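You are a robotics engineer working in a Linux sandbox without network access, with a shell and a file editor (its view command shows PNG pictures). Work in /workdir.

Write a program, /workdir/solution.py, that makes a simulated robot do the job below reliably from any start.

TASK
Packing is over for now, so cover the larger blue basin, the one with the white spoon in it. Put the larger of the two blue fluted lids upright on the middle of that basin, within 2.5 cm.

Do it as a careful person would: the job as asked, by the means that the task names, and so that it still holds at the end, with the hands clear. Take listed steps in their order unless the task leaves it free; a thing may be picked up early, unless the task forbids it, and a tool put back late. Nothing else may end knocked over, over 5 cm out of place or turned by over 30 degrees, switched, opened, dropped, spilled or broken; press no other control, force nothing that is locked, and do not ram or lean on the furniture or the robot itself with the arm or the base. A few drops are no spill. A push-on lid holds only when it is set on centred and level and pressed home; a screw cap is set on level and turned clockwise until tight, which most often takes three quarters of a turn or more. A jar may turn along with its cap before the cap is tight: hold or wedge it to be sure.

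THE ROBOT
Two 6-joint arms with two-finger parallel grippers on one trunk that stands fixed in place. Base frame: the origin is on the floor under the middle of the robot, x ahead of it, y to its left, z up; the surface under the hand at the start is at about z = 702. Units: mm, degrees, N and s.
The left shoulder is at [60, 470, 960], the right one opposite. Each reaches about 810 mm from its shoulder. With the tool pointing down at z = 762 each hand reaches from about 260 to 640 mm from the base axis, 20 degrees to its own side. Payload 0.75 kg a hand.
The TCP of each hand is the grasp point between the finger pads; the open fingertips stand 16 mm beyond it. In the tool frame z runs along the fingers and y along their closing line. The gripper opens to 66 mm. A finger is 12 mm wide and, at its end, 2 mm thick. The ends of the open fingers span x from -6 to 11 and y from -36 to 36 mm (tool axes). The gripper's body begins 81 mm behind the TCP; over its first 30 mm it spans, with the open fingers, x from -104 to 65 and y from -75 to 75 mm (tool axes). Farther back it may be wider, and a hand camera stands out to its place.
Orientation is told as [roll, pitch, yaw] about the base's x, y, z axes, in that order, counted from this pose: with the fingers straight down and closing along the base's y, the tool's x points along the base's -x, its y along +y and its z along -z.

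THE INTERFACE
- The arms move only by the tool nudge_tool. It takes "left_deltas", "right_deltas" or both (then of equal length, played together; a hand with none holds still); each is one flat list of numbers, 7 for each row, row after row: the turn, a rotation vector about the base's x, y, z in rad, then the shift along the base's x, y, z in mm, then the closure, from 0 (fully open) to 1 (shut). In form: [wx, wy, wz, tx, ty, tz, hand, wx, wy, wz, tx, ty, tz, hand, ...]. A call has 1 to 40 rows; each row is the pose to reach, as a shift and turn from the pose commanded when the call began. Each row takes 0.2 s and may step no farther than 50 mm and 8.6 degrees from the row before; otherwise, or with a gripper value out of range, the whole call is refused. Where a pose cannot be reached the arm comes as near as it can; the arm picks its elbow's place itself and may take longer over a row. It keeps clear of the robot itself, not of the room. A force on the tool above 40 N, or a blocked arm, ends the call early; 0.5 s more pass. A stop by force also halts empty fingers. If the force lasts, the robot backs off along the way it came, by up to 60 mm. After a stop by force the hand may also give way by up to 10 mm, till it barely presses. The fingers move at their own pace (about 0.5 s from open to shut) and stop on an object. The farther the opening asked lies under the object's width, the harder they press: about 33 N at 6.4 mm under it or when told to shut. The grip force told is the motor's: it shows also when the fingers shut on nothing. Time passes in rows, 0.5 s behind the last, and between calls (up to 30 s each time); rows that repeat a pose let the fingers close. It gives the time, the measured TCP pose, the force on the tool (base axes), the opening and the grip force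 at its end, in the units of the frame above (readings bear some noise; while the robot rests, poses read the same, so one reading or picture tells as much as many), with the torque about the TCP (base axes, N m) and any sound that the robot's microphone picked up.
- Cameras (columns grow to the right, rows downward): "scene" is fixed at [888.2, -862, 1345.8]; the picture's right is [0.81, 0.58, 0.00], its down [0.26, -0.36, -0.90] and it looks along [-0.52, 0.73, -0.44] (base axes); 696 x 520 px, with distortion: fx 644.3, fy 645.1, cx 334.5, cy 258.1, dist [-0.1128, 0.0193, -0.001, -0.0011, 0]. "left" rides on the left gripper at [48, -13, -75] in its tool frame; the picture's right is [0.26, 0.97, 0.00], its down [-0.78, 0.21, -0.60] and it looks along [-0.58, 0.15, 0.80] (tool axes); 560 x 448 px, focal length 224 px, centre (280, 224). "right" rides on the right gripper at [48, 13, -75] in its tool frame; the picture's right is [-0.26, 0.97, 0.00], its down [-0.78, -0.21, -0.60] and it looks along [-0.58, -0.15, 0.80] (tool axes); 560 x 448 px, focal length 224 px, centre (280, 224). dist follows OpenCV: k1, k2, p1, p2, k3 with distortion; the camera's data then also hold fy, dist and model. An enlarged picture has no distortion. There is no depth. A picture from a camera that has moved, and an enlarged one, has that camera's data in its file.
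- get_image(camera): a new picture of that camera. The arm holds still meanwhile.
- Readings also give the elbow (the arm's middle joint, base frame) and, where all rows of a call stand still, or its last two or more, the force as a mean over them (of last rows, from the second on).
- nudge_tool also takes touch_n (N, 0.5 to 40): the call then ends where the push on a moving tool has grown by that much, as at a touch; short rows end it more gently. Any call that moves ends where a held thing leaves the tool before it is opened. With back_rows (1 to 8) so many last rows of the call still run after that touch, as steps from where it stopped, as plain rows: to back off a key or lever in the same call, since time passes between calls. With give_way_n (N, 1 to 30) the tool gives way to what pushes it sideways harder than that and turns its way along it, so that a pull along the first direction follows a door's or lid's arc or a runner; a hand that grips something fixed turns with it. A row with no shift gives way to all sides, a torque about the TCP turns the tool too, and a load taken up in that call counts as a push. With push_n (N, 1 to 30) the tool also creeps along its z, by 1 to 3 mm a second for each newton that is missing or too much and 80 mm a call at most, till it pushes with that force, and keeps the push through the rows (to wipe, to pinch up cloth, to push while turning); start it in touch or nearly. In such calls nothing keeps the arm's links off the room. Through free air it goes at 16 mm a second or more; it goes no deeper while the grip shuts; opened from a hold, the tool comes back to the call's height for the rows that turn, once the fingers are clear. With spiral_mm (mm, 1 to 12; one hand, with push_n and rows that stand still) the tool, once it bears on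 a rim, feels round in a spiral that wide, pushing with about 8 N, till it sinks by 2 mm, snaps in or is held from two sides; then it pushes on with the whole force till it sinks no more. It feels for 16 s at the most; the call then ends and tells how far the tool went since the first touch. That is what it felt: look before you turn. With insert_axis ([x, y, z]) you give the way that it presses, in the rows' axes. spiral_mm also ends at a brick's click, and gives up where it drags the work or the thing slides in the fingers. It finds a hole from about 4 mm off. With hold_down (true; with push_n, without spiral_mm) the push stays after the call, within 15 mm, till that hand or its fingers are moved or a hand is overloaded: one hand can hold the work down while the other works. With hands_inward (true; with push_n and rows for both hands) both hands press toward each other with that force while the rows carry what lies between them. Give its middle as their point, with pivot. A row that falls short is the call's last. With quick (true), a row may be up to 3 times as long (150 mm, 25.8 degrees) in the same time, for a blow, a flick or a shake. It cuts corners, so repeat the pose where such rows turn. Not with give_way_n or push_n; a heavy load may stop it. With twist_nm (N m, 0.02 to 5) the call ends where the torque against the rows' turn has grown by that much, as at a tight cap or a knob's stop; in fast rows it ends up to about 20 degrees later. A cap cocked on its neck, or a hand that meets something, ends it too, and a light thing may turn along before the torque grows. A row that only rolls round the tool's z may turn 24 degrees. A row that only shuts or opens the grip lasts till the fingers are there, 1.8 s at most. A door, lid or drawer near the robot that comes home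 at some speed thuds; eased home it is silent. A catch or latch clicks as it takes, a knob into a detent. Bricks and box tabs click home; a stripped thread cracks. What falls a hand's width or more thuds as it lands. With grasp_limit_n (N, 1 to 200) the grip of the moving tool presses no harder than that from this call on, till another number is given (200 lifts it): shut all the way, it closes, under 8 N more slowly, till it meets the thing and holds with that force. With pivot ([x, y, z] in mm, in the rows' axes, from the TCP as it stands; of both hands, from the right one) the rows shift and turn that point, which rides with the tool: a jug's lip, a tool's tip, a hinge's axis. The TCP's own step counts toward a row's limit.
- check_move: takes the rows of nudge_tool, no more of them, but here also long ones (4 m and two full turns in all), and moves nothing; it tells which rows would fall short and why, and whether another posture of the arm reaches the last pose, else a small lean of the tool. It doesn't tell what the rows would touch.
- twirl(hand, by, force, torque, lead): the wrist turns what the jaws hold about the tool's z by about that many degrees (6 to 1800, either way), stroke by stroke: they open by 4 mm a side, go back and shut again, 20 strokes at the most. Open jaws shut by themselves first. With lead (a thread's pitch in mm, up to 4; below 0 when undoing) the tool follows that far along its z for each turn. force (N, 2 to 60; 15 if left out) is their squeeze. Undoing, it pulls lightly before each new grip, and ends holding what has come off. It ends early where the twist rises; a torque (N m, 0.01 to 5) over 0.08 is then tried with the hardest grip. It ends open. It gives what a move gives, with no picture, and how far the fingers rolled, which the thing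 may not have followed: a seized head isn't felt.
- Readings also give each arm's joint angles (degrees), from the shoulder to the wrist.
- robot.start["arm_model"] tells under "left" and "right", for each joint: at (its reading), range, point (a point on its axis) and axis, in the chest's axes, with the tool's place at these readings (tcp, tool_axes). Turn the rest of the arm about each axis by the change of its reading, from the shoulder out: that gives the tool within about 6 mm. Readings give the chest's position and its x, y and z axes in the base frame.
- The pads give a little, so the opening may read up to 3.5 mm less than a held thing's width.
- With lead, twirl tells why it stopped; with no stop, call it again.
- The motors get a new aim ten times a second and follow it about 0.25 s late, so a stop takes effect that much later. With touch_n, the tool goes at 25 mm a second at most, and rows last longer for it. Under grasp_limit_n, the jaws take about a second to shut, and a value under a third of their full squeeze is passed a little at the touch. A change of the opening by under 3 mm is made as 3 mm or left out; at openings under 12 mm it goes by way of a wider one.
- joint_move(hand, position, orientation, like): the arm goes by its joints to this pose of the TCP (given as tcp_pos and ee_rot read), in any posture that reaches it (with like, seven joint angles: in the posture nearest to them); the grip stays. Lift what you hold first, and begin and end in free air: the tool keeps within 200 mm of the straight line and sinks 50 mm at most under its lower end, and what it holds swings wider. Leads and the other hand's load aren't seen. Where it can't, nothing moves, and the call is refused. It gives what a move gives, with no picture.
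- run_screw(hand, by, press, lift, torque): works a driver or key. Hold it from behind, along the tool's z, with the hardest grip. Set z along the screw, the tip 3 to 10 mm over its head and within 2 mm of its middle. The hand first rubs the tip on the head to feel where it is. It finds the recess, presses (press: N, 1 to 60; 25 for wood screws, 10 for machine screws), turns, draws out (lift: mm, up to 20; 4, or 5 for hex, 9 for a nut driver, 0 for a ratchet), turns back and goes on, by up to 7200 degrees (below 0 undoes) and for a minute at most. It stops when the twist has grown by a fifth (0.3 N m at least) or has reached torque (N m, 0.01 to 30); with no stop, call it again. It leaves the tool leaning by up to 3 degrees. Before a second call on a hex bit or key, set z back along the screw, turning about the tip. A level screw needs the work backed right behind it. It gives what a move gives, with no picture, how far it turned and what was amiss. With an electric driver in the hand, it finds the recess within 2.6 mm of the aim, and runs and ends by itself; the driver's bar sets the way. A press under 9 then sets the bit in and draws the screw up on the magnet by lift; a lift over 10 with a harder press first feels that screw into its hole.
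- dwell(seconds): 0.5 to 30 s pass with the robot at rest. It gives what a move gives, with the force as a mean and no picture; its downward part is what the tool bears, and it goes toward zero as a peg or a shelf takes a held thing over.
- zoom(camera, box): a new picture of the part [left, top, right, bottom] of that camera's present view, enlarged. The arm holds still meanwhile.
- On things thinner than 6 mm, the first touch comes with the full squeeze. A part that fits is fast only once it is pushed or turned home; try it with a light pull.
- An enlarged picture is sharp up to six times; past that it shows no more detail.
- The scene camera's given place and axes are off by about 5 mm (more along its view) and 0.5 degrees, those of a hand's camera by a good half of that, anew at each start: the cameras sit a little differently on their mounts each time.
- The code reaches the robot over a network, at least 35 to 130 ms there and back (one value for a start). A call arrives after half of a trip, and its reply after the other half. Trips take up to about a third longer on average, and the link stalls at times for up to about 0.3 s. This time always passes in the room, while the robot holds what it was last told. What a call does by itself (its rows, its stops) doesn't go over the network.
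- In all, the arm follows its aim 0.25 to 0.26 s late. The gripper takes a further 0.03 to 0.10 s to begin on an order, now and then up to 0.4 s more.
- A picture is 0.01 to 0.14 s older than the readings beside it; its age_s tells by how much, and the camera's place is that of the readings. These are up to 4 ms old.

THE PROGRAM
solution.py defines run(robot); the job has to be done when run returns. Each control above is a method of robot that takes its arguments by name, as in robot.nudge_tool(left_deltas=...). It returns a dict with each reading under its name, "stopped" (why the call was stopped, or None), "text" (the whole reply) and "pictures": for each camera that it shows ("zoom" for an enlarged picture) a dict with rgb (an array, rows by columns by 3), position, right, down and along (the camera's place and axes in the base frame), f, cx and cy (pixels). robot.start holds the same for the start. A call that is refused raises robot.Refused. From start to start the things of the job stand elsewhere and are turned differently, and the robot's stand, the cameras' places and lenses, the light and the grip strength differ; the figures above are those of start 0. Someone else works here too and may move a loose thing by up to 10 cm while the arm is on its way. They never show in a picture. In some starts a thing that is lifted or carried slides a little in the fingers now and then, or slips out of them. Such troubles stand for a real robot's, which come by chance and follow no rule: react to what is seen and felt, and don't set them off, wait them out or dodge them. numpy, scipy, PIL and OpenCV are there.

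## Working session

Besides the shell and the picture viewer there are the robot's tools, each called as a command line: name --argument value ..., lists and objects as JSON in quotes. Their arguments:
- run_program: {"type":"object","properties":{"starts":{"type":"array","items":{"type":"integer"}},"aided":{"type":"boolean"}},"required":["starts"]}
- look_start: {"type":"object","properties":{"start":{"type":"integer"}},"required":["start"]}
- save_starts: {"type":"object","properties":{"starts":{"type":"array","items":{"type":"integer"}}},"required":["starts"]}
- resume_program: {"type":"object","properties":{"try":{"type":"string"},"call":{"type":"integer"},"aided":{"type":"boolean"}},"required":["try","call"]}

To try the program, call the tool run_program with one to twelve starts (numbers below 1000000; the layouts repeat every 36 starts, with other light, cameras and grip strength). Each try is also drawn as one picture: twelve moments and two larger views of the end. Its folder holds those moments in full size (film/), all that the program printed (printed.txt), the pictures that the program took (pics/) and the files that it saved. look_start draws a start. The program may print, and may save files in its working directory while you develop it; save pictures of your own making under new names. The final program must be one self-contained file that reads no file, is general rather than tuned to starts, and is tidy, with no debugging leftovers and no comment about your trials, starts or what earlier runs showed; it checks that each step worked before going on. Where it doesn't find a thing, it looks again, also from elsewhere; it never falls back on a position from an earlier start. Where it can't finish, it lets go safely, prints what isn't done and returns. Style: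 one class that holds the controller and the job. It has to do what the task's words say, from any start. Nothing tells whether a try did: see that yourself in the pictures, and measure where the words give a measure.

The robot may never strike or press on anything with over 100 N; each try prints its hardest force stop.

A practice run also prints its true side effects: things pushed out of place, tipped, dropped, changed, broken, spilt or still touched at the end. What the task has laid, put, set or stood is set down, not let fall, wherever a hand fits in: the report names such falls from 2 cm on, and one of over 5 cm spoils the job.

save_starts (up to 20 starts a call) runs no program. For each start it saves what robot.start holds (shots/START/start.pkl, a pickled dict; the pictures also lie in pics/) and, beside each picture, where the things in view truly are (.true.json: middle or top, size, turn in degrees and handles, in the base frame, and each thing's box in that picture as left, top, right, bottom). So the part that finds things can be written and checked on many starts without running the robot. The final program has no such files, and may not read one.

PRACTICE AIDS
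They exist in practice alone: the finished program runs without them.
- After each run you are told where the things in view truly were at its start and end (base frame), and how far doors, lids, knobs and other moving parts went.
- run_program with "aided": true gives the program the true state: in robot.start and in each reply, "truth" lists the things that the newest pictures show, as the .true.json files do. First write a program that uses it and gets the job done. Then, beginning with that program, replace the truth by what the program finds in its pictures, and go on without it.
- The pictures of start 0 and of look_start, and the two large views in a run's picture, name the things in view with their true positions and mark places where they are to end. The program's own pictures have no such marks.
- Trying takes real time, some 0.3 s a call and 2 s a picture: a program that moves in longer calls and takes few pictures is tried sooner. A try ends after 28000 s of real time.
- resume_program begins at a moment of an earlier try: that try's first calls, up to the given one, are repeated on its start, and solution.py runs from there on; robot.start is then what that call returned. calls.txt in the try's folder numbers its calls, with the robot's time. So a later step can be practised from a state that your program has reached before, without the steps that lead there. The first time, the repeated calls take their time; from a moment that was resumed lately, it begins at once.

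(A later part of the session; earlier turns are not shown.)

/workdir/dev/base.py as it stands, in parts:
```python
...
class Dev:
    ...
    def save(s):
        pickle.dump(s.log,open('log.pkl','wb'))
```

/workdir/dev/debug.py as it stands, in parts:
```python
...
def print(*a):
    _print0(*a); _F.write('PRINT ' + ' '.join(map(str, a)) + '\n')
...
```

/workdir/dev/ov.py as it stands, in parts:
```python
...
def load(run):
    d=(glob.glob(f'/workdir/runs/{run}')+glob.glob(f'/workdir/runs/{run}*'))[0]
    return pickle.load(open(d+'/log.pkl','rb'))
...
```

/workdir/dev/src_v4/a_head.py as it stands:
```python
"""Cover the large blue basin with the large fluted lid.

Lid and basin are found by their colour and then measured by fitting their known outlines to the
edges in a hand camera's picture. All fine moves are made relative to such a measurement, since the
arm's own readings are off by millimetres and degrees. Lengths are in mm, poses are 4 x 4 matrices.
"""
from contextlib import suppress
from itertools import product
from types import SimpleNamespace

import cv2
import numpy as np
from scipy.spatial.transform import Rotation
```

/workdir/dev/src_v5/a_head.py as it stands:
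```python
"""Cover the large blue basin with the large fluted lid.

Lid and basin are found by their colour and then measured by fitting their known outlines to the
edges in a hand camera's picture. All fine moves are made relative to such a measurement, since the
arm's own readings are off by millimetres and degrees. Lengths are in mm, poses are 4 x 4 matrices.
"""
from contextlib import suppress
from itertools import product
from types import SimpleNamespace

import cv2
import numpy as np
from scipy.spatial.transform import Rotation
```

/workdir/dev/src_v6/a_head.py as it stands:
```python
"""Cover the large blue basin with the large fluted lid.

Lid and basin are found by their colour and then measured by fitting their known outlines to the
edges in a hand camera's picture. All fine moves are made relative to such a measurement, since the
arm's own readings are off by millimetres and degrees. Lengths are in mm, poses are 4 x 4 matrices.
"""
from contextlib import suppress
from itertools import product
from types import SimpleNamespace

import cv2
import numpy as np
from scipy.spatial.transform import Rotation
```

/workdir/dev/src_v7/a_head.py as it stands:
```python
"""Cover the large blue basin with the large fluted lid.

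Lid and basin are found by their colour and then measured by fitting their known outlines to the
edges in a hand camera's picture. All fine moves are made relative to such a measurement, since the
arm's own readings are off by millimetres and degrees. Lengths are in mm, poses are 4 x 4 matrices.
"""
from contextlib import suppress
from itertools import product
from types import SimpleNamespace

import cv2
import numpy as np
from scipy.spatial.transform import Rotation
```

View /workdir/runs/030_start993606/film.png

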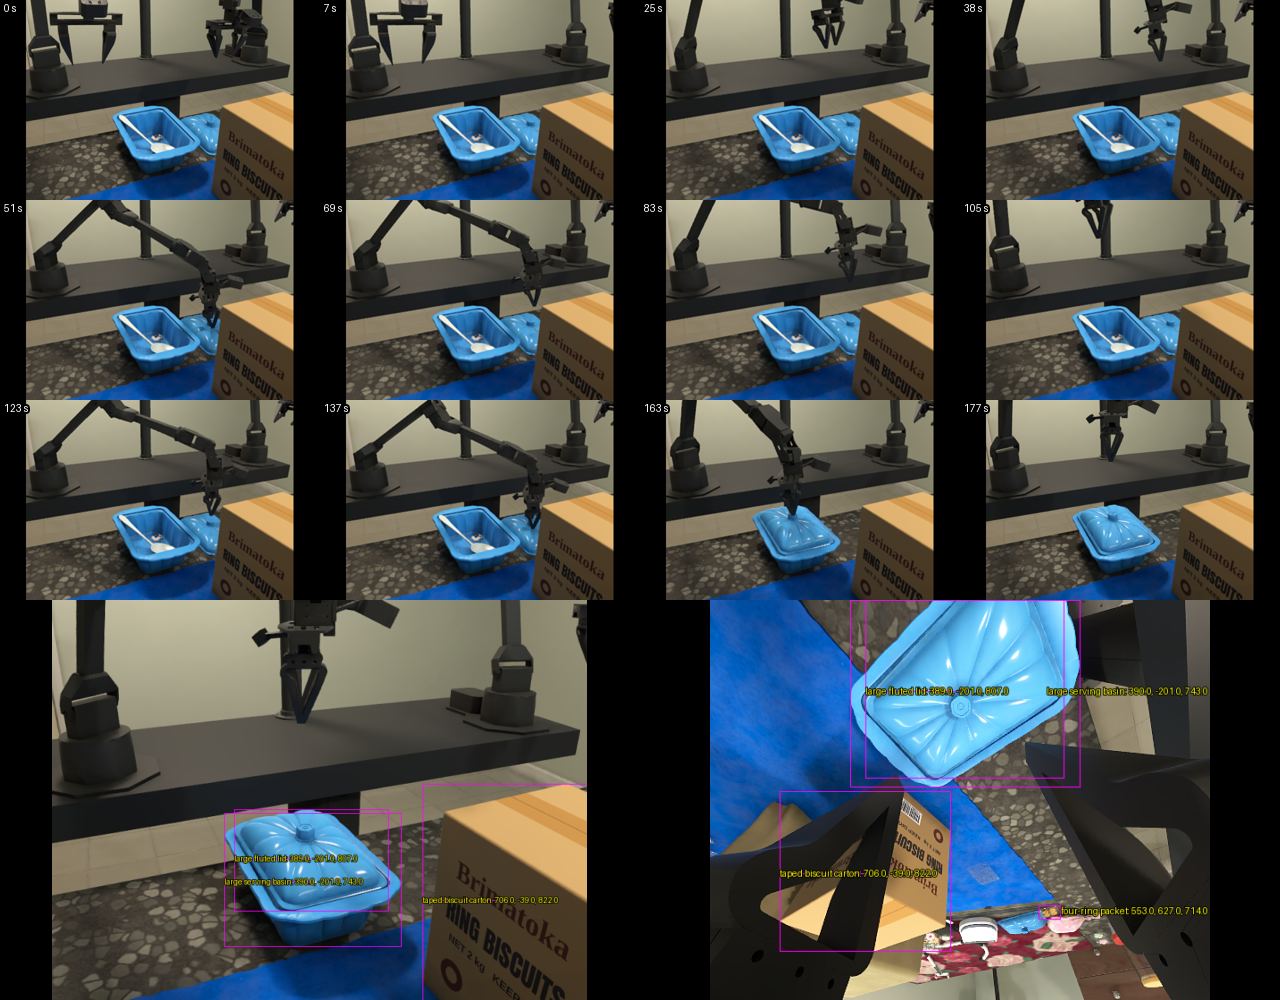

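run_program --starts '[995042,995045,995048,995051,995054,995057,995060,995063,995066,995069,995072,995075]'

```text
start 995042: the program ran to its end; ended at 245 s after 137 calls; force stops 0; side effects: none; picture: runs/032_start995042/film.png
truly, at the start (base frame, mm): large fluted lid middle [315.0, 283.0, 726.0], turned -90.0 degrees; large serving basin middle [337.0, -120.0, 743.0], turned -90.0 degrees; serving spoon middle [310.0, -129.0, 747.0], turned 39.0 degrees; icing crumb middle [273.0, -70.0, 708.0], turned -92.0 degrees; icing crumb middle [289.0, -70.0, 708.0], turned -93.0 degrees; broken biscuit middle [285.0, -88.0, 709.0], turned -92.0 degrees; icing crumb middle [268.0, -81.0, 707.0], turned -92.0 degrees; icing crumb middle [267.0, -91.0, 707.0], turned -92.0 degrees; icing crumb middle [282.0, -115.0, 707.0], turned -92.0 degrees; ring biscuit middle [414.0, -87.0, 712.0], turned -92.0 degrees; ring biscuit middle [413.0, -126.0, 711.0], turned -92.0 degrees; crumpled film bag middle [633.0, 268.0, 710.0], its own corners [[592.0, 213.0, 710.0], [661.0, 206.0, 711.0], [673.0, 316.0, 709.0], [603.0, 323.0, 709.0]], 100% lying open; four-ring packet middle [553.0, 627.0, 714.0], turned -97.0 degrees; rubber scrap middle [734.0, 467.0, 709.0], turned -90.0 degrees; taped biscuit carton middle [706.0, -39.0, 822.0], turned -88.0 degrees
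truly, at the end (base frame, mm): large fluted lid middle [333.0, -122.0, 807.0], turned -90.0 degrees; large serving basin middle [337.0, -120.0, 743.0], turned -90.0 degrees; serving spoon middle [312.0, -128.0, 747.0], turned 39.0 degrees; four-ring packet middle [553.0, 627.0, 714.0], turned -97.0 degrees; taped biscuit carton middle [706.0, -39.0, 822.0], turned -88.0 degrees; full carrier bag middle [497.0, 725.0, 731.0], turned -102.0 degrees
Starting afresh, since the right arm was stopped: stopped in row 3 (right hand): the held thing left the tool; the commanded pose is now the measured one.
Done: the large lid lies on the middle of the large basin.

start 995045: the program ran to its end; ended at 236 s after 132 calls; force stops 0; side effects: none; picture: runs/032_start995045/film.png
truly, at the start (base frame, mm): large fluted lid middle [306.0, 196.0, 726.0], turned -90.0 degrees; large serving basin middle [390.0, -163.0, 743.0], turned -90.0 degrees; serving spoon middle [363.0, -172.0, 747.0], turned 39.0 degrees; broken biscuit middle [338.0, -131.0, 709.0], turned -92.0 degrees; icing crumb middle [326.0, -113.0, 708.0], turned -92.0 degrees; icing crumb middle [335.0, -158.0, 707.0], turned -92.0 degrees; ring biscuit middle [467.0, -130.0, 712.0], turned -92.0 degrees; ring biscuit middle [466.0, -169.0, 711.0], turned -92.0 degrees; taped biscuit carton middle [706.0, 11.0, 822.0], turned -88.0 degrees
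truly, at the end (base frame, mm): large fluted lid middle [385.0, -164.0, 807.0], turned -88.0 degrees; large serving basin middle [390.0, -163.0, 743.0], turned -90.0 degrees; serving spoon middle [364.0, -171.0, 747.0], turned 39.0 degrees; taped biscuit carton middle [706.0, 11.0, 822.0], turned -88.0 degrees; crumpled film bag middle [633.0, 317.0, 710.0], its own corners [[592.0, 263.0, 710.0], [661.0, 256.0, 711.0], [673.0, 366.0, 709.0], [603.0, 373.0, 709.0]], 100% lying open; four-ring packet middle [553.0, 677.0, 714.0], turned -97.0 degrees
Starting afresh, since the left arm was stopped: stopped in row 13 (left hand): the held thing left the tool; the commanded pose is now the measured one.
Starting afresh, since the right arm was stopped: stopped in row 7 (right hand): the held thing left the tool; the commanded pose is now the measured one.
Done: the large lid lies on the middle of the large basin.

start 995048: the program ran to its end; ended at 149 s after 74 calls; force stops 0; side effects: none; picture: runs/032_start995048/film.png
truly, at the start (base frame, mm): large fluted lid middle [344.0, 390.0, 726.0], turned -90.0 degrees; large serving basin middle [390.0, 54.0, 743.0], turned -90.0 degrees; icing crumb middle [320.0, 83.0, 707.0], turned -92.0 degrees; serving spoon middle [363.0, 45.0, 747.0], turned 39.0 degrees; icing crumb middle [335.0, 59.0, 707.0], turned -92.0 degrees; broken biscuit middle [338.0, 86.0, 709.0], turned -92.0 degrees; icing crumb middle [326.0, 104.0, 708.0], turned -92.0 degrees; icing crumb middle [342.0, 104.0, 708.0], turned -93.0 degrees; ring biscuit middle [466.0, 48.0, 711.0], turned -92.0 degrees; ring biscuit middle [467.0, 87.0, 712.0], turned -92.0 degrees
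truly, at the end (base frame, mm): large fluted lid middle [394.0, 56.0, 810.0], turned -91.0 degrees; large serving basin middle [390.0, 54.0, 743.0], turned -90.0 degrees; serving spoon middle [363.0, 45.0, 747.0], turned 39.0 degrees; broken biscuit middle [338.0, 86.0, 709.0], turned -92.0 degrees; taped biscuit carton middle [706.0, -39.0, 822.0], turned -88.0 degrees; crumpled film bag middle [633.0, 267.0, 710.0], its own corners [[592.0, 213.0, 710.0], [661.0, 206.0, 711.0], [673.0, 316.0, 709.0], [603.0, 323.0, 709.0]], 100% lying open
Starting afresh, since the lid is no longer where it was.
Done: the large lid lies on the middle of the large basin.

start 995051: the program ran to its end; ended at 102 s after 57 calls; force stops 0; side effects: none; picture: runs/032_start995051/film.png
truly, at the start (base frame, mm): large fluted lid middle [305.0, -81.0, 726.0], turned -90.0 degrees; large serving basin middle [390.0, -321.0, 743.0], turned -90.0 degrees; serving spoon middle [363.0, -330.0, 747.0], turned 39.0 degrees; icing crumb middle [326.0, -271.0, 708.0], turned -92.0 degrees; icing crumb middle [335.0, -316.0, 707.0], turned -92.0 degrees; broken biscuit middle [338.0, -289.0, 709.0], turned -92.0 degrees; ring biscuit middle [466.0, -327.0, 711.0], turned -92.0 degrees; ring biscuit middle [467.0, -288.0, 712.0], turned -92.0 degrees; taped biscuit carton middle [706.0, -89.0, 822.0], turned -88.0 degrees
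truly, at the end (base frame, mm): large fluted lid middle [386.0, -322.0, 807.0], turned -90.0 degrees; large serving basin middle [390.0, -321.0, 743.0], turned -90.0 degrees; serving spoon middle [363.0, -330.0, 747.0], turned 39.0 degrees; four-ring packet middle [553.0, 577.0, 714.0], turned -97.0 degrees; full carrier bag middle [497.0, 675.0, 731.0], turned -102.0 degrees; taped biscuit carton middle [706.0, -89.0, 822.0], turned -88.0 degrees
Done: the large lid lies on the middle of the large basin.

start 995054: the program ran to its end; ended at 135 s after 72 calls; force stops 0; side effects: none; picture: runs/032_start995054/film.png
truly, at the start (base frame, mm): large fluted lid middle [363.0, 284.0, 726.0], turned -90.0 degrees; large serving basin middle [390.0, 79.0, 743.0], turned -90.0 degrees; serving spoon middle [363.0, 70.0, 747.0], turned 39.0 degrees; icing crumb middle [335.0, 84.0, 707.0], turned -92.0 degrees; icing crumb middle [320.0, 108.0, 707.0], turned -92.0 degrees; broken biscuit middle [338.0, 111.0, 709.0], turned -92.0 degrees; icing crumb middle [321.0, 118.0, 707.0], turned -92.0 degrees; icing crumb middle [326.0, 129.0, 708.0], turned -92.0 degrees; icing crumb middle [342.0, 129.0, 708.0], turned -93.0 degrees; ring biscuit middle [466.0, 73.0, 711.0], turned -92.0 degrees; ring biscuit middle [467.0, 112.0, 712.0], turned -92.0 degrees; four-ring packet middle [553.0, 627.0, 714.0], turned -97.0 degrees; taped biscuit carton middle [706.0, -39.0, 822.0], turned -88.0 degrees
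truly, at the end (base frame, mm): large fluted lid middle [388.0, 80.0, 807.0], turned -91.0 degrees; large serving basin middle [390.0, 79.0, 743.0], turned -90.0 degrees; serving spoon middle [364.0, 70.0, 747.0], turned 39.0 degrees; taped biscuit carton middle [706.0, -39.0, 822.0], turned -88.0 degrees; crumpled film bag middle [633.0, 267.0, 710.0], its own corners [[592.0, 213.0, 710.0], [661.0, 206.0, 711.0], [673.0, 316.0, 709.0], [603.0, 323.0, 709.0]], 100% lying open
Starting afresh, since the lid is no longer where it was.
Done: the large lid lies on the middle of the large basin.

start 995057: the program ran to its end; ended at 91 s after 51 calls; force stops 0; side effects: none; picture: runs/032_start995057/film.png
truly, at the start (base frame, mm): large fluted lid middle [364.0, 285.0, 726.0], turned -90.0 degrees; large serving basin middle [390.0, 19.0, 743.0], turned -90.0 degrees; serving spoon middle [363.0, 10.0, 747.0], turned 39.0 degrees; icing crumb middle [335.0, 24.0, 707.0], turned -92.0 degrees; icing crumb middle [320.0, 48.0, 707.0], turned -92.0 degrees; broken biscuit middle [338.0, 51.0, 709.0], turned -92.0 degrees; icing crumb middle [321.0, 58.0, 707.0], turned -92.0 degrees; icing crumb middle [326.0, 69.0, 708.0], turned -92.0 degrees; icing crumb middle [342.0, 69.0, 708.0], turned -93.0 degrees; ring biscuit middle [466.0, 13.0, 711.0], turned -92.0 degrees; ring biscuit middle [467.0, 52.0, 712.0], turned -92.0 degrees; four-ring packet middle [553.0, 627.0, 714.0], turned -97.0 degrees; full carrier bag middle [497.0, 725.0, 731.0], turned -102.0 degrees; crumpled film bag middle [633.0, 268.0, 710.0], its own corners [[592.0, 213.0, 710.0], [661.0, 206.0, 711.0], [673.0, 316.0, 709.0], [603.0, 323.0, 709.0]], 100%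 lying open; taped biscuit carton middle [706.0, -39.0, 822.0], turned -88.0 degrees; rubber scrap middle [734.0, 467.0, 709.0], turned -90.0 degrees
truly, at the end (base frame, mm): large fluted lid middle [389.0, 23.0, 811.0], turned -89.0 degrees; large serving basin middle [390.0, 19.0, 743.0], turned -90.0 degrees; serving spoon middle [363.0, 10.0, 747.0], turned 39.0 degrees; taped biscuit carton middle [706.0, -39.0, 822.0], turned -88.0 degrees; crumpled film bag middle [633.0, 268.0, 710.0], its own corners [[592.0, 213.0, 710.0], [661.0, 206.0, 711.0], [673.0, 316.0, 709.0], [603.0, 323.0, 709.0]], 100% lying open; ring biscuit middle [337.0, -776.0, 727.0], turned -140.0 degrees
Done: the large lid lies on the middle of the large basin.

start 995060: the program ran to its end; ended at 159 s after 94 calls; force stops 0; side effects: none; picture: runs/032_start995060/film.png
truly, at the start (base frame, mm): large fluted lid middle [427.0, -81.0, 726.0], turned -90.0 degrees; large serving basin middle [440.0, -305.0, 743.0], turned -90.0 degrees; serving spoon middle [413.0, -314.0, 747.0], turned 39.0 degrees; icing crumb middle [385.0, -300.0, 707.0], turned -92.0 degrees; broken biscuit middle [388.0, -273.0, 709.0], turned -92.0 degrees; icing crumb middle [376.0, -255.0, 708.0], turned -92.0 degrees; ring biscuit middle [516.0, -311.0, 711.0], turned -92.0 degrees; ring biscuit middle [517.0, -272.0, 712.0], turned -92.0 degrees
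truly, at the end (base frame, mm): large fluted lid middle [436.0, -306.0, 809.0], turned -91.0 degrees; large serving basin middle [440.0, -305.0, 743.0], turned -90.0 degrees; serving spoon middle [414.0, -314.0, 747.0], turned 39.0 degrees
Starting afresh, since the right arm was stopped: stopped in row 8 (right hand): the held thing left the tool; the commanded pose is now the measured one.
Done: the large lid lies on the middle of the large basin.

start 995063: the program ran to its end; ended at 183 s after 107 calls; force stops 0; side effects: none; picture: runs/032_start995063/film.png
truly, at the start (base frame, mm): large fluted lid middle [389.0, 73.0, 726.0], turned -90.0 degrees; large serving basin middle [440.0, -179.0, 743.0], turned -90.0 degrees; icing crumb middle [423.0, -223.0, 706.0], turned -92.0 degrees; serving spoon middle [413.0, -188.0, 747.0], turned 39.0 degrees; ring biscuit middle [516.0, -185.0, 711.0], turned -92.0 degrees; ring biscuit middle [517.0, -146.0, 712.0], turned -92.0 degrees; icing crumb middle [385.0, -174.0, 707.0], turned -92.0 degrees; broken biscuit middle [388.0, -147.0, 709.0], turned -92.0 degrees
truly, at the end (base frame, mm): large fluted lid middle [439.0, -180.0, 807.0], turned -91.0 degrees; large serving basin middle [440.0, -179.0, 743.0], turned -90.0 degrees; serving spoon middle [414.0, -188.0, 747.0], turned 39.0 degrees; taped biscuit carton middle [756.0, 11.0, 822.0], turned -88.0 degrees
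Done: the large lid lies on the middle of the large basin.

start 995066: the program ran to its end; ended at 157 s after 71 calls; force stops 0; side effects: none; picture: runs/032_start995066/film.png
truly, at the start (base frame, mm): large fluted lid middle [370.0, 234.0, 726.0], turned -90.0 degrees; large serving basin middle [440.0, -89.0, 743.0], turned -90.0 degrees; icing crumb middle [371.0, -50.0, 707.0], turned -92.0 degrees; icing crumb middle [376.0, -39.0, 708.0], turned -92.0 degrees; serving spoon middle [413.0, -98.0, 747.0], turned 39.0 degrees; broken biscuit middle [388.0, -57.0, 709.0], turned -92.0 degrees; icing crumb middle [385.0, -84.0, 707.0], turned -92.0 degrees; icing crumb middle [392.0, -39.0, 708.0], turned -93.0 degrees; ring biscuit middle [517.0, -56.0, 712.0], turned -92.0 degrees; ring biscuit middle [516.0, -95.0, 711.0], turned -92.0 degrees; crumpled film bag middle [683.0, 267.0, 710.0], its own corners [[642.0, 213.0, 710.0], [711.0, 206.0, 711.0], [723.0, 316.0, 709.0], [653.0, 323.0, 709.0]], 100% lying open
truly, at the end (base frame, mm): large fluted lid middle [436.0, -86.0, 808.0], turned -93.0 degrees; large serving basin middle [440.0, -89.0, 743.0], turned -90.0 degrees; serving spoon middle [413.0, -98.0, 747.0], turned 39.0 degrees; ring biscuit middle [517.0, -56.0, 712.0], turned -92.0 degrees; taped biscuit carton middle [756.0, -39.0, 822.0], turned -88.0 degrees
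Starting afresh, since the lid is no longer where it was.
Done: the large lid lies on the middle of the large basin.

start 995069: the program ran to its end; ended at 103 s after 57 calls; force stops 0; side effects: none; picture: runs/032_start995069/film.png
truly, at the start (base frame, mm): large fluted lid middle [366.0, 276.0, 726.0], turned -90.0 degrees; large serving basin middle [390.0, -59.0, 743.0], turned -90.0 degrees; icing crumb middle [320.0, -30.0, 707.0], turned -92.0 degrees; serving spoon middle [363.0, -68.0, 747.0], turned 39.0 degrees; icing crumb middle [326.0, -9.0, 708.0], turned -92.0 degrees; broken biscuit middle [338.0, -27.0, 709.0], turned -92.0 degrees; icing crumb middle [335.0, -54.0, 707.0], turned -92.0 degrees; icing crumb middle [342.0, -9.0, 708.0], turned -93.0 degrees; ring biscuit middle [467.0, -26.0, 712.0], turned -92.0 degrees; ring biscuit middle [466.0, -65.0, 711.0], turned -92.0 degrees; taped biscuit carton middle [706.0, -39.0, 822.0], turned -88.0 degrees; crumpled film bag middle [633.0, 267.0, 710.0], its own corners [[592.0, 213.0, 710.0], [661.0, 206.0, 711.0], [673.0, 316.0, 709.0], [603.0, 323.0, 709.0]], 100% lying open
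truly, at the end (base frame, mm): large fluted lid middle [384.0, -52.0, 809.0], turned -94.0 degrees; large serving basin middle [390.0, -59.0, 743.0], turned -90.0 degrees; serving spoon middle [363.0, -68.0, 747.0], turned 39.0 degrees; taped biscuit carton middle [706.0, -39.0, 822.0], turned -88.0 degrees; four-ring packet middle [553.0, 627.0, 714.0], turned -97.0 degrees
Done: the large lid lies on the middle of the large basin.

start 995072: the program ran to its end; ended at 237 s after 134 calls; force stops 0; side effects: large fluted lid was let fall 2 cm into its place; picture: runs/032_start995072/film.png
truly, at the start (base frame, mm): large fluted lid middle [366.0, -43.0, 726.0], turned -90.0 degrees; large serving basin middle [440.0, -265.0, 743.0], turned -90.0 degrees; serving spoon middle [413.0, -274.0, 747.0], turned 39.0 degrees; icing crumb middle [423.0, -309.0, 706.0], turned -92.0 degrees; ring biscuit middle [516.0, -271.0, 711.0], turned -92.0 degrees; icing crumb middle [385.0, -260.0, 707.0], turned -92.0 degrees; broken biscuit middle [388.0, -233.0, 709.0], turned -92.0 degrees; ring biscuit middle [517.0, -232.0, 712.0], turned -92.0 degrees; ring biscuit middle [437.0, -734.0, 732.0], turned -72.0 degrees; ring biscuit middle [414.0, -733.0, 719.0], turned 21.0 degrees; small serving basin middle [420.0, -750.0, 736.0], turned -86.0 degrees; ring biscuit middle [477.0, -746.0, 722.0], turned 45.0 degrees
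truly, at the end (base frame, mm): large fluted lid middle [430.0, -271.0, 808.0], turned -87.0 degrees; large serving basin middle [440.0, -265.0, 743.0], turned -90.0 degrees; serving spoon middle [415.0, -274.0, 747.0], turned 40.0 degrees
Starting afresh, since the right arm was stopped: stopped in row 12 (right hand): the held thing left the tool; the commanded pose is now the measured one.
Done: the large lid lies on the middle of the large basin.

start 995075: the program ran to its end; ended at 262 s after 149 calls; force stops 0; side effects: none; picture: runs/032_start995075/film.png
truly, at the start (base frame, mm): large fluted lid middle [390.0, 229.0, 726.0], turned -90.0 degrees; large serving basin middle [440.0, -177.0, 743.0], turned -90.0 degrees; serving spoon middle [413.0, -186.0, 747.0], turned 39.0 degrees; broken biscuit middle [388.0, -145.0, 709.0], turned -92.0 degrees; icing crumb middle [376.0, -127.0, 708.0], turned -92.0 degrees; icing crumb middle [392.0, -127.0, 708.0], turned -93.0 degrees; icing crumb middle [371.0, -138.0, 707.0], turned -92.0 degrees; icing crumb middle [370.0, -148.0, 707.0], turned -92.0 degrees; icing crumb middle [385.0, -172.0, 707.0], turned -92.0 degrees; ring biscuit middle [517.0, -144.0, 712.0], turned -92.0 degrees; ring biscuit middle [516.0, -183.0, 711.0], turned -92.0 degrees; crumpled film bag middle [683.0, 318.0, 710.0], its own corners [[642.0, 263.0, 710.0], [711.0, 256.0, 711.0], [723.0, 366.0, 709.0], [653.0, 373.0, 709.0]], 100% lying open; taped biscuit carton middle [756.0, 11.0, 822.0], turned -88.0 degrees
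truly, at the end (base frame, mm): large fluted lid middle [438.0, -177.0, 807.0], turned -89.0 degrees; large serving basin middle [440.0, -177.0, 743.0], turned -90.0 degrees; serving spoon middle [415.0, -185.0, 747.0], turned 39.0 degrees; taped biscuit carton middle [756.0, 11.0, 822.0], turned -88.0 degrees
Starting afresh, since the left arm was stopped: stopped in row 13 (left hand): the held thing left the tool; the commanded pose is now the measured one.
Starting afresh, since the lid is no longer where it was.
Done: the large lid lies on the middle of the large basin.
```

View /workdir/runs/032_start995072/film.png

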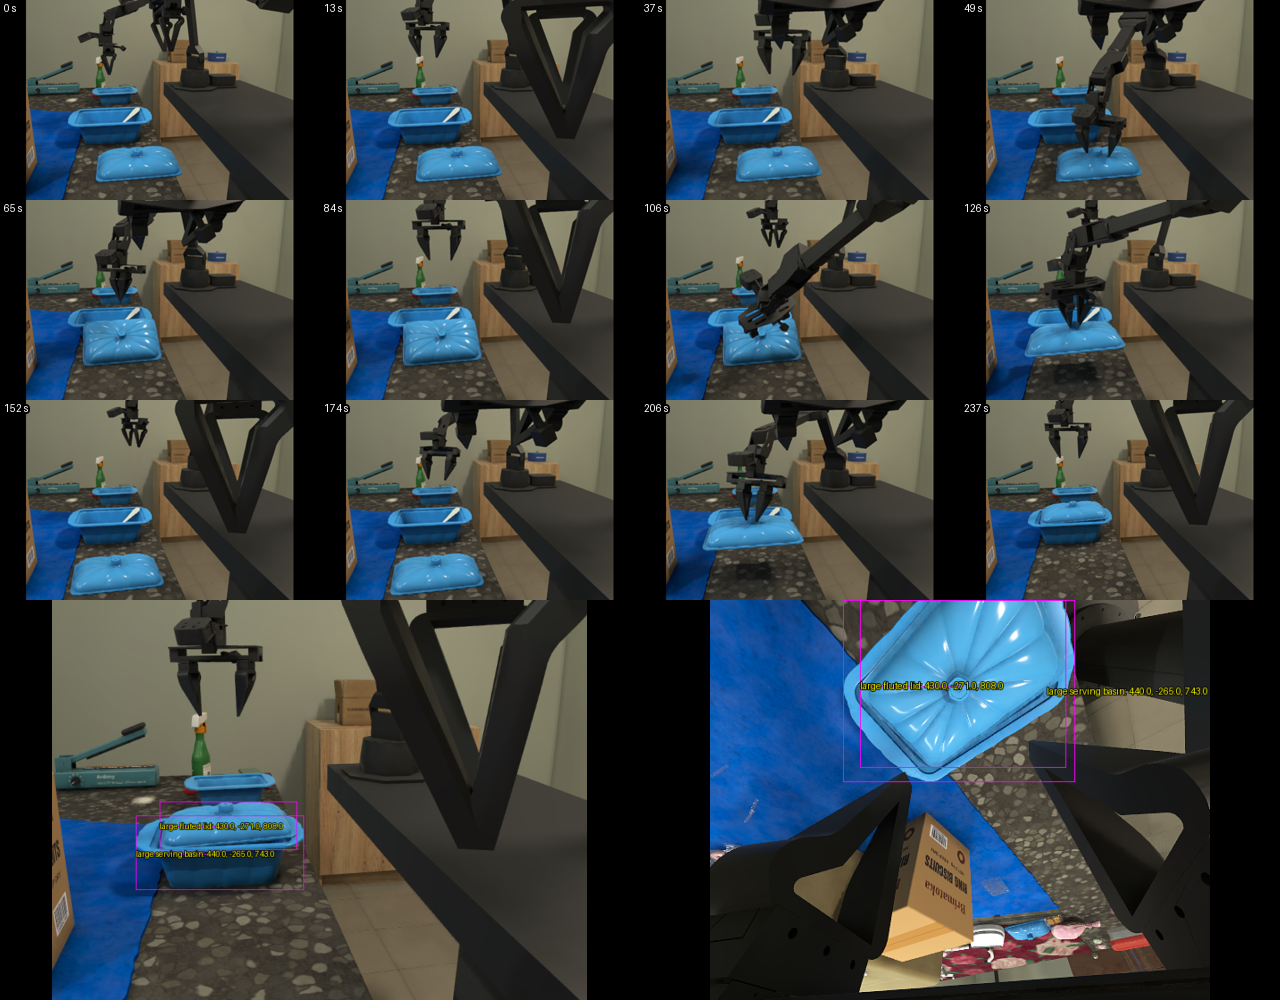

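```bash
cd /workdir; cmp solution.py dev/final_v7.py && echo same; tail -25 runs/032_start995072/calls.txt | cut -c1-200; for d in runs/03[012]_start*; do n=$(grep -c 'left the tool' $d/printed.txt); [ "$n" != 0 ] && echo $d $n; done; python3 -m pyflakes solution.py 2>&1 | head; grep -n -i -E 'start [0-9]|trial|debug|run 0' solution.py
```

```text
same
110 200.8 s nudge_tool
111 202.2 s nudge_tool
112 202.2 s get_image
113 205.6 s nudge_tool
114 205.7 s get_image
115 212.3 s nudge_tool
116 212.3 s get_image
117 213.8 s nudge_tool
118 213.9 s get_image
119 214.1 s get_image
120 215.6 s nudge_tool
121 215.6 s get_image
122 215.8 s get_image
123 217.3 s nudge_tool
124 217.3 s get_image
125 219.7 s nudge_tool
126 221.1 s nudge_tool
127 222.7 s nudge_tool
128 224.8 s nudge_tool
129 226.4 s nudge_tool
130 228.9 s nudge_tool
131 234.5 s nudge_tool
132 237.1 s nudge_tool
133 237.2 s get_image
134 237.4 s get_image
runs/030_start993606 1
runs/031_start994339 1
runs/031_start994345 1
runs/032_start995042 1
runs/032_start995045 2
runs/032_start995060 1
runs/032_start995072 1
runs/032_start995075 1
python3.13: No module named pyflakes
```

```bash
cd /workdir && ls runs/032_start995072 runs/032_start995072/pics | head -120; cat dev/t35.py; cat build.sh; cat dev/tr.py | head -60
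```

```text
runs/032_start995072:
calls.txt
film
film.png
pics
printed.txt
solution.py

runs/032_start995072/pics:
000_left.json
000_left.png
000_right.json
000_right.png
000_scene.json
000_scene.png
001_scene.json
001_scene.png
002_left.json
002_left.png
003_right.json
003_right.png
007_right.json
007_right.png
008_scene.json
008_scene.png
009_left.json
009_left.png
010_right.json
010_right.png
012_right.json
012_right.png
016_right.json
016_right.png
019_right.json
019_right.png
020_left.json
020_left.png
023_right.json
023_right.png
025_right.json
025_right.png
028_right.json
028_right.png
031_right.json
031_right.png
039_right.json
039_right.png
041_right.json
041_right.png
044_right.json
044_right.png
056_right.json
056_right.png
059_right.json
059_right.png
064_left.json
064_left.png
066_left.json
066_left.png
069_left.json
069_left.png
071_left.json
071_left.png
080_left.json
080_left.png
083_left.json
083_left.png
085_left.json
085_left.png
088_left.json
088_left.png
090_left.json
090_left.png
105_right.json
105_right.png
107_right.json
107_right.png
111_right.json
111_right.png
113_right.json
113_right.png
114_left.json
114_left.png
117_right.json
117_right.png
121_right.json
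121_right.png
123_right.json
123_right.png
125_right.json
125_right.png
134_right.json
134_right.png
137_right.json
137_right.png
140_right.json
140_right.png
142_right.json
142_right.png
144_right.json
144_right.png
145_left.json
145_left.png
147_right.json
147_right.png
148_left.json
148_left.png
151_right.json
151_right.png
161_right.json
161_right.png
162_right.json
162_right.png
import glob,re,sys,numpy as np
rows=[]
for f in sorted(glob.glob('/workdir/runs/*/trace.txt')):
    run=f.split('/')[-2]
    if int(run[:3])<int(sys.argv[1]): continue
    L=open(f).read().split('\n'); sighted=None
    for i,l in enumerate(L):
        if l.startswith('> shift_lid'): sighted='-'
        if l.startswith('< sight_basin'): sighted='None' if 'None' in l else 'yes'
        if l.startswith('> set_down'):
            j=i
            while j<len(L) and not L[j].startswith(('> feel_down','PRINT')): j+=1
            if j>=len(L) or L[j].startswith('PRINT'): continue
            m=re.search(r'to \[([^\]]*)\].* err \[([^\]]*)\].* F \[([^\]]*)\] op',L[j+1])
            if not m: continue
            gz=float(m[1].split()[2]); zs=[-float(m[2].split()[2])]; Fs=[eval(m[3])[2]]; j+=2
            while 'creep' in L[j]:
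                m=re.search(r'creep \[([^\]]*)\] F \[([^\]]*)\]',L[j]); zs.append(float(m[1].split()[2])-gz); Fs.append(eval(m[2])[2]); j+=1
            tr=next((x for x in L[j:] if x.startswith('TRUE')),'')
            m=re.search(r'f:\[([^\]]*)\] y\S+ t(\d+)',tr)
            rows.append((run,'basin' if gz>800 else 'table',sighted,zs,Fs,m and (eval(m[1])[2],int(m[2]))))
for k in('table','basin'):
    z=[r[3][-1]+1 for r in rows if r[1]==k]; print(k,len(z),'foot at touch',np.percentile(z,[0,10,50,90,100]).round(1))
import collections; print(collections.Counter(r[2] for r in rows if r[1]=='basin'))
for r in [r for r in rows if r[1]=='basin'][-int(sys.argv[2]):]: print(r[0][:15],r[2],' '.join(f'{z+1:.0f}:{F:.0f}' for z,F in zip(r[3],r[4])),r[5])
#!/bin/bash
cd /workdir
cat src/a_head.py src/b_geom.py src/c_vision.py > /tmp/s.py
printf '\n\n' >> /tmp/s.py
cat src/d_arm.py >> /tmp/s.py
printf '\n\n' >> /tmp/s.py
cat src/e_job.py >> /tmp/s.py
[ "$1" = final ] || cat dev/debug.py >> /tmp/s.py
[ -n "$1" -a "$1" != final ] && cat dev/$1.py >> /tmp/s.py
python3 - <<'P'
import re
s=open('/tmp/s.py').read()
s=re.sub(r'\n{4,}','\n\n\n',s)
open('/workdir/solution.py','w').write(s)
compile(s,'solution.py','exec')
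P
"""python3 tr.py run [from to]: compact trace; keeps only the best fit per view and shape"""
import sys,re,glob
d=glob.glob(f'/workdir/runs/{sys.argv[1]}')[0]
L=open(d+'/trace.txt').read().split('\n'); out=[]; best={}
for l in L:
    m=re.match(r'  fit (v\d+) (\w+) .* sh ([\d.]+) n (\d+) sp \S+ in ([\d.]+)',l)
    if m:
        k=m[1],m[2]; sc=int(m[4])*(.5+float(m[5]))
        if k in best:
            if sc>best[k][0]: out[best[k][1]]=l; best[k]=(sc,best[k][1])
        else: best[k]=(sc,len(out)); out.append(l)
    elif l.startswith('look') and ' scene' not in l or l.startswith(('> check_hold','< check_hold','> see_','> feel','> covered','> keep','< keep','< shift')): 
        if l.startswith('look') and '-l' in sys.argv: out.append(l)
    else: out.append(re.sub(r'\[\s+','[',re.sub(r'(?<=\S) +',' ',l)).replace("glide ",""))
a=[int(x) for x in sys.argv[2:] if x.lstrip('-').isdigit()] or [0,9999]
for i,l in enumerate(out):
    if a[0]<=i<a[1]: print(i,re.sub(r'(?<=\S) +',' ',l)[:175])
```

```bash
cd /workdir && python3 - <<'P'
from PIL import Image
import json
d='runs/032_start995072/pics/'
names=['137_right','140_right','142_right','144_right','147_right','151_right','145_left','148_left','162_right']
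W=Image.new('RGB',(560*3,448*3))
for i,n in enumerate(names):
    W.paste(Image.open(d+n+'.png').convert('RGB'),(560*(i%3),448*(i//3)))
    j=json.load(open(d+n+'.json')); print(n,{k:j[k] for k in j if k in('position','along')})
W.save('/tmp/m72.png')
P
./build.sh
```

```text
137_right {'position': [393.3, -59.0, 825.9], 'along': [0.4648, 0.6507, -0.6004]}
140_right {'position': [396.4, -55.1, 928.8], 'along': [0.47, 0.6596, -0.5866]}
142_right {'position': [398.5, -316.1, 922.9], 'along': [0.4998, 0.6698, -0.5491]}
144_right {'position': [388.6, -318.9, 934.8], 'along': [0.5618, 0.6012, -0.5682]}
147_right {'position': [386.5, -318.6, 915.4], 'along': [0.5583, 0.6032, -0.5696]}
151_right {'position': [384.3, -319.7, 926.4], 'along': [0.5649, 0.6013, -0.5651]}
145_left {'position': [322.8, 369.2, 1064.9], 'along': [0.3078, -0.9488, 0.0711]}
148_left {'position': [322.8, 369.2, 1064.9], 'along': [0.3078, -0.9488, 0.0711]}
162_right {'position': [415.8, -298.9, 1083.2], 'along': [0.2707, 0.4863, -0.8308]}
```

View /tmp/m72.png

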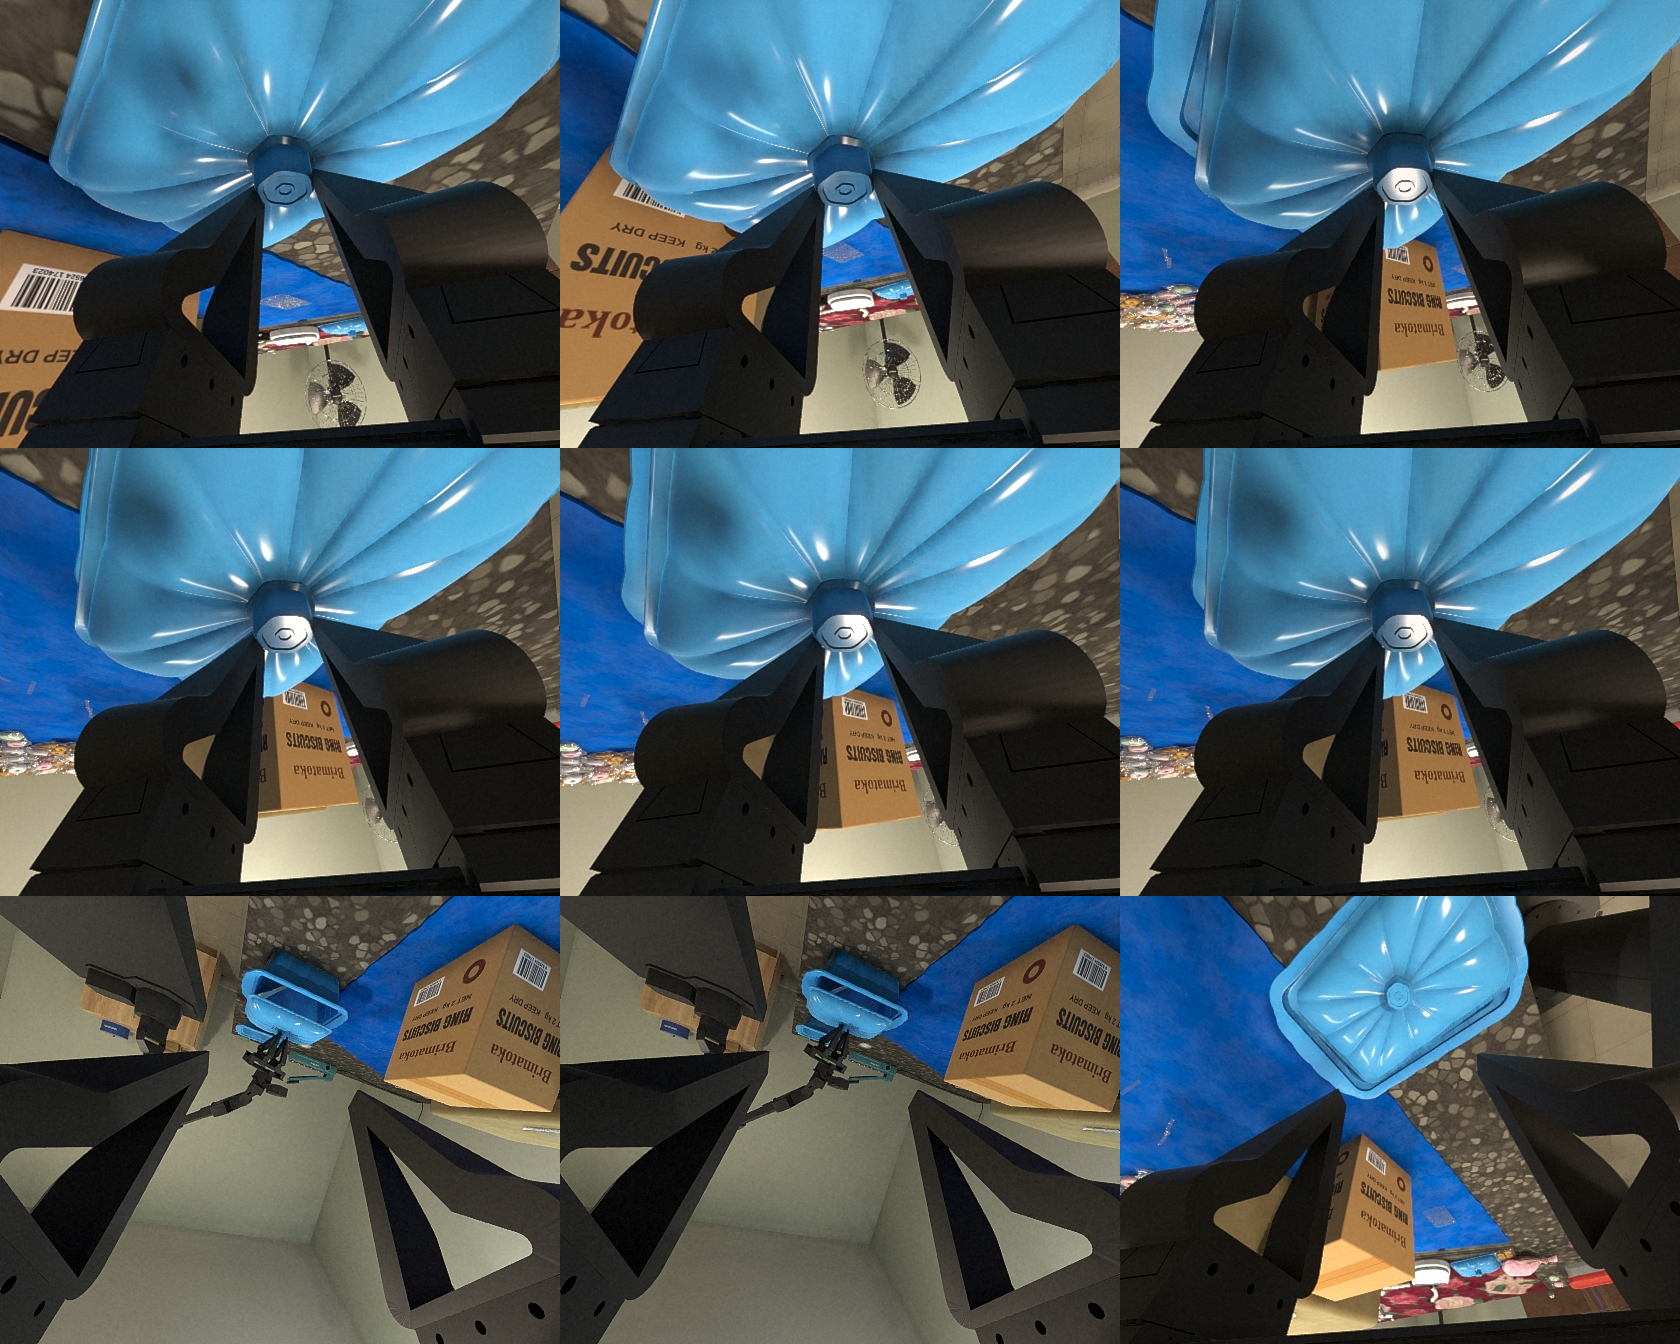

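run_program --starts '[995072]' --aided true

```text
start 995072: the program ran to its end; ended at 89 s after 53 calls; force stops 0; side effects: none; picture: runs/033_start995072/film.png
truly, at the start (base frame, mm): large fluted lid middle [366.0, -43.0, 726.0], turned -90.0 degrees; large serving basin middle [440.0, -265.0, 743.0], turned -90.0 degrees; serving spoon middle [413.0, -274.0, 747.0], turned 39.0 degrees; icing crumb middle [423.0, -309.0, 706.0], turned -92.0 degrees; ring biscuit middle [516.0, -271.0, 711.0], turned -92.0 degrees; icing crumb middle [385.0, -260.0, 707.0], turned -92.0 degrees; broken biscuit middle [388.0, -233.0, 709.0], turned -92.0 degrees; ring biscuit middle [517.0, -232.0, 712.0], turned -92.0 degrees; ring biscuit middle [437.0, -734.0, 732.0], turned -72.0 degrees; ring biscuit middle [414.0, -733.0, 719.0], turned 21.0 degrees; small serving basin middle [420.0, -750.0, 736.0], turned -86.0 degrees; ring biscuit middle [477.0, -746.0, 722.0], turned 45.0 degrees
truly, at the end (base frame, mm): large fluted lid middle [438.0, -263.0, 807.0], turned -90.0 degrees; large serving basin middle [440.0, -265.0, 743.0], turned -90.0 degrees; serving spoon middle [414.0, -274.0, 747.0], turned 39.0 degrees
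Done: the large lid lies on the middle of the large basin.
```

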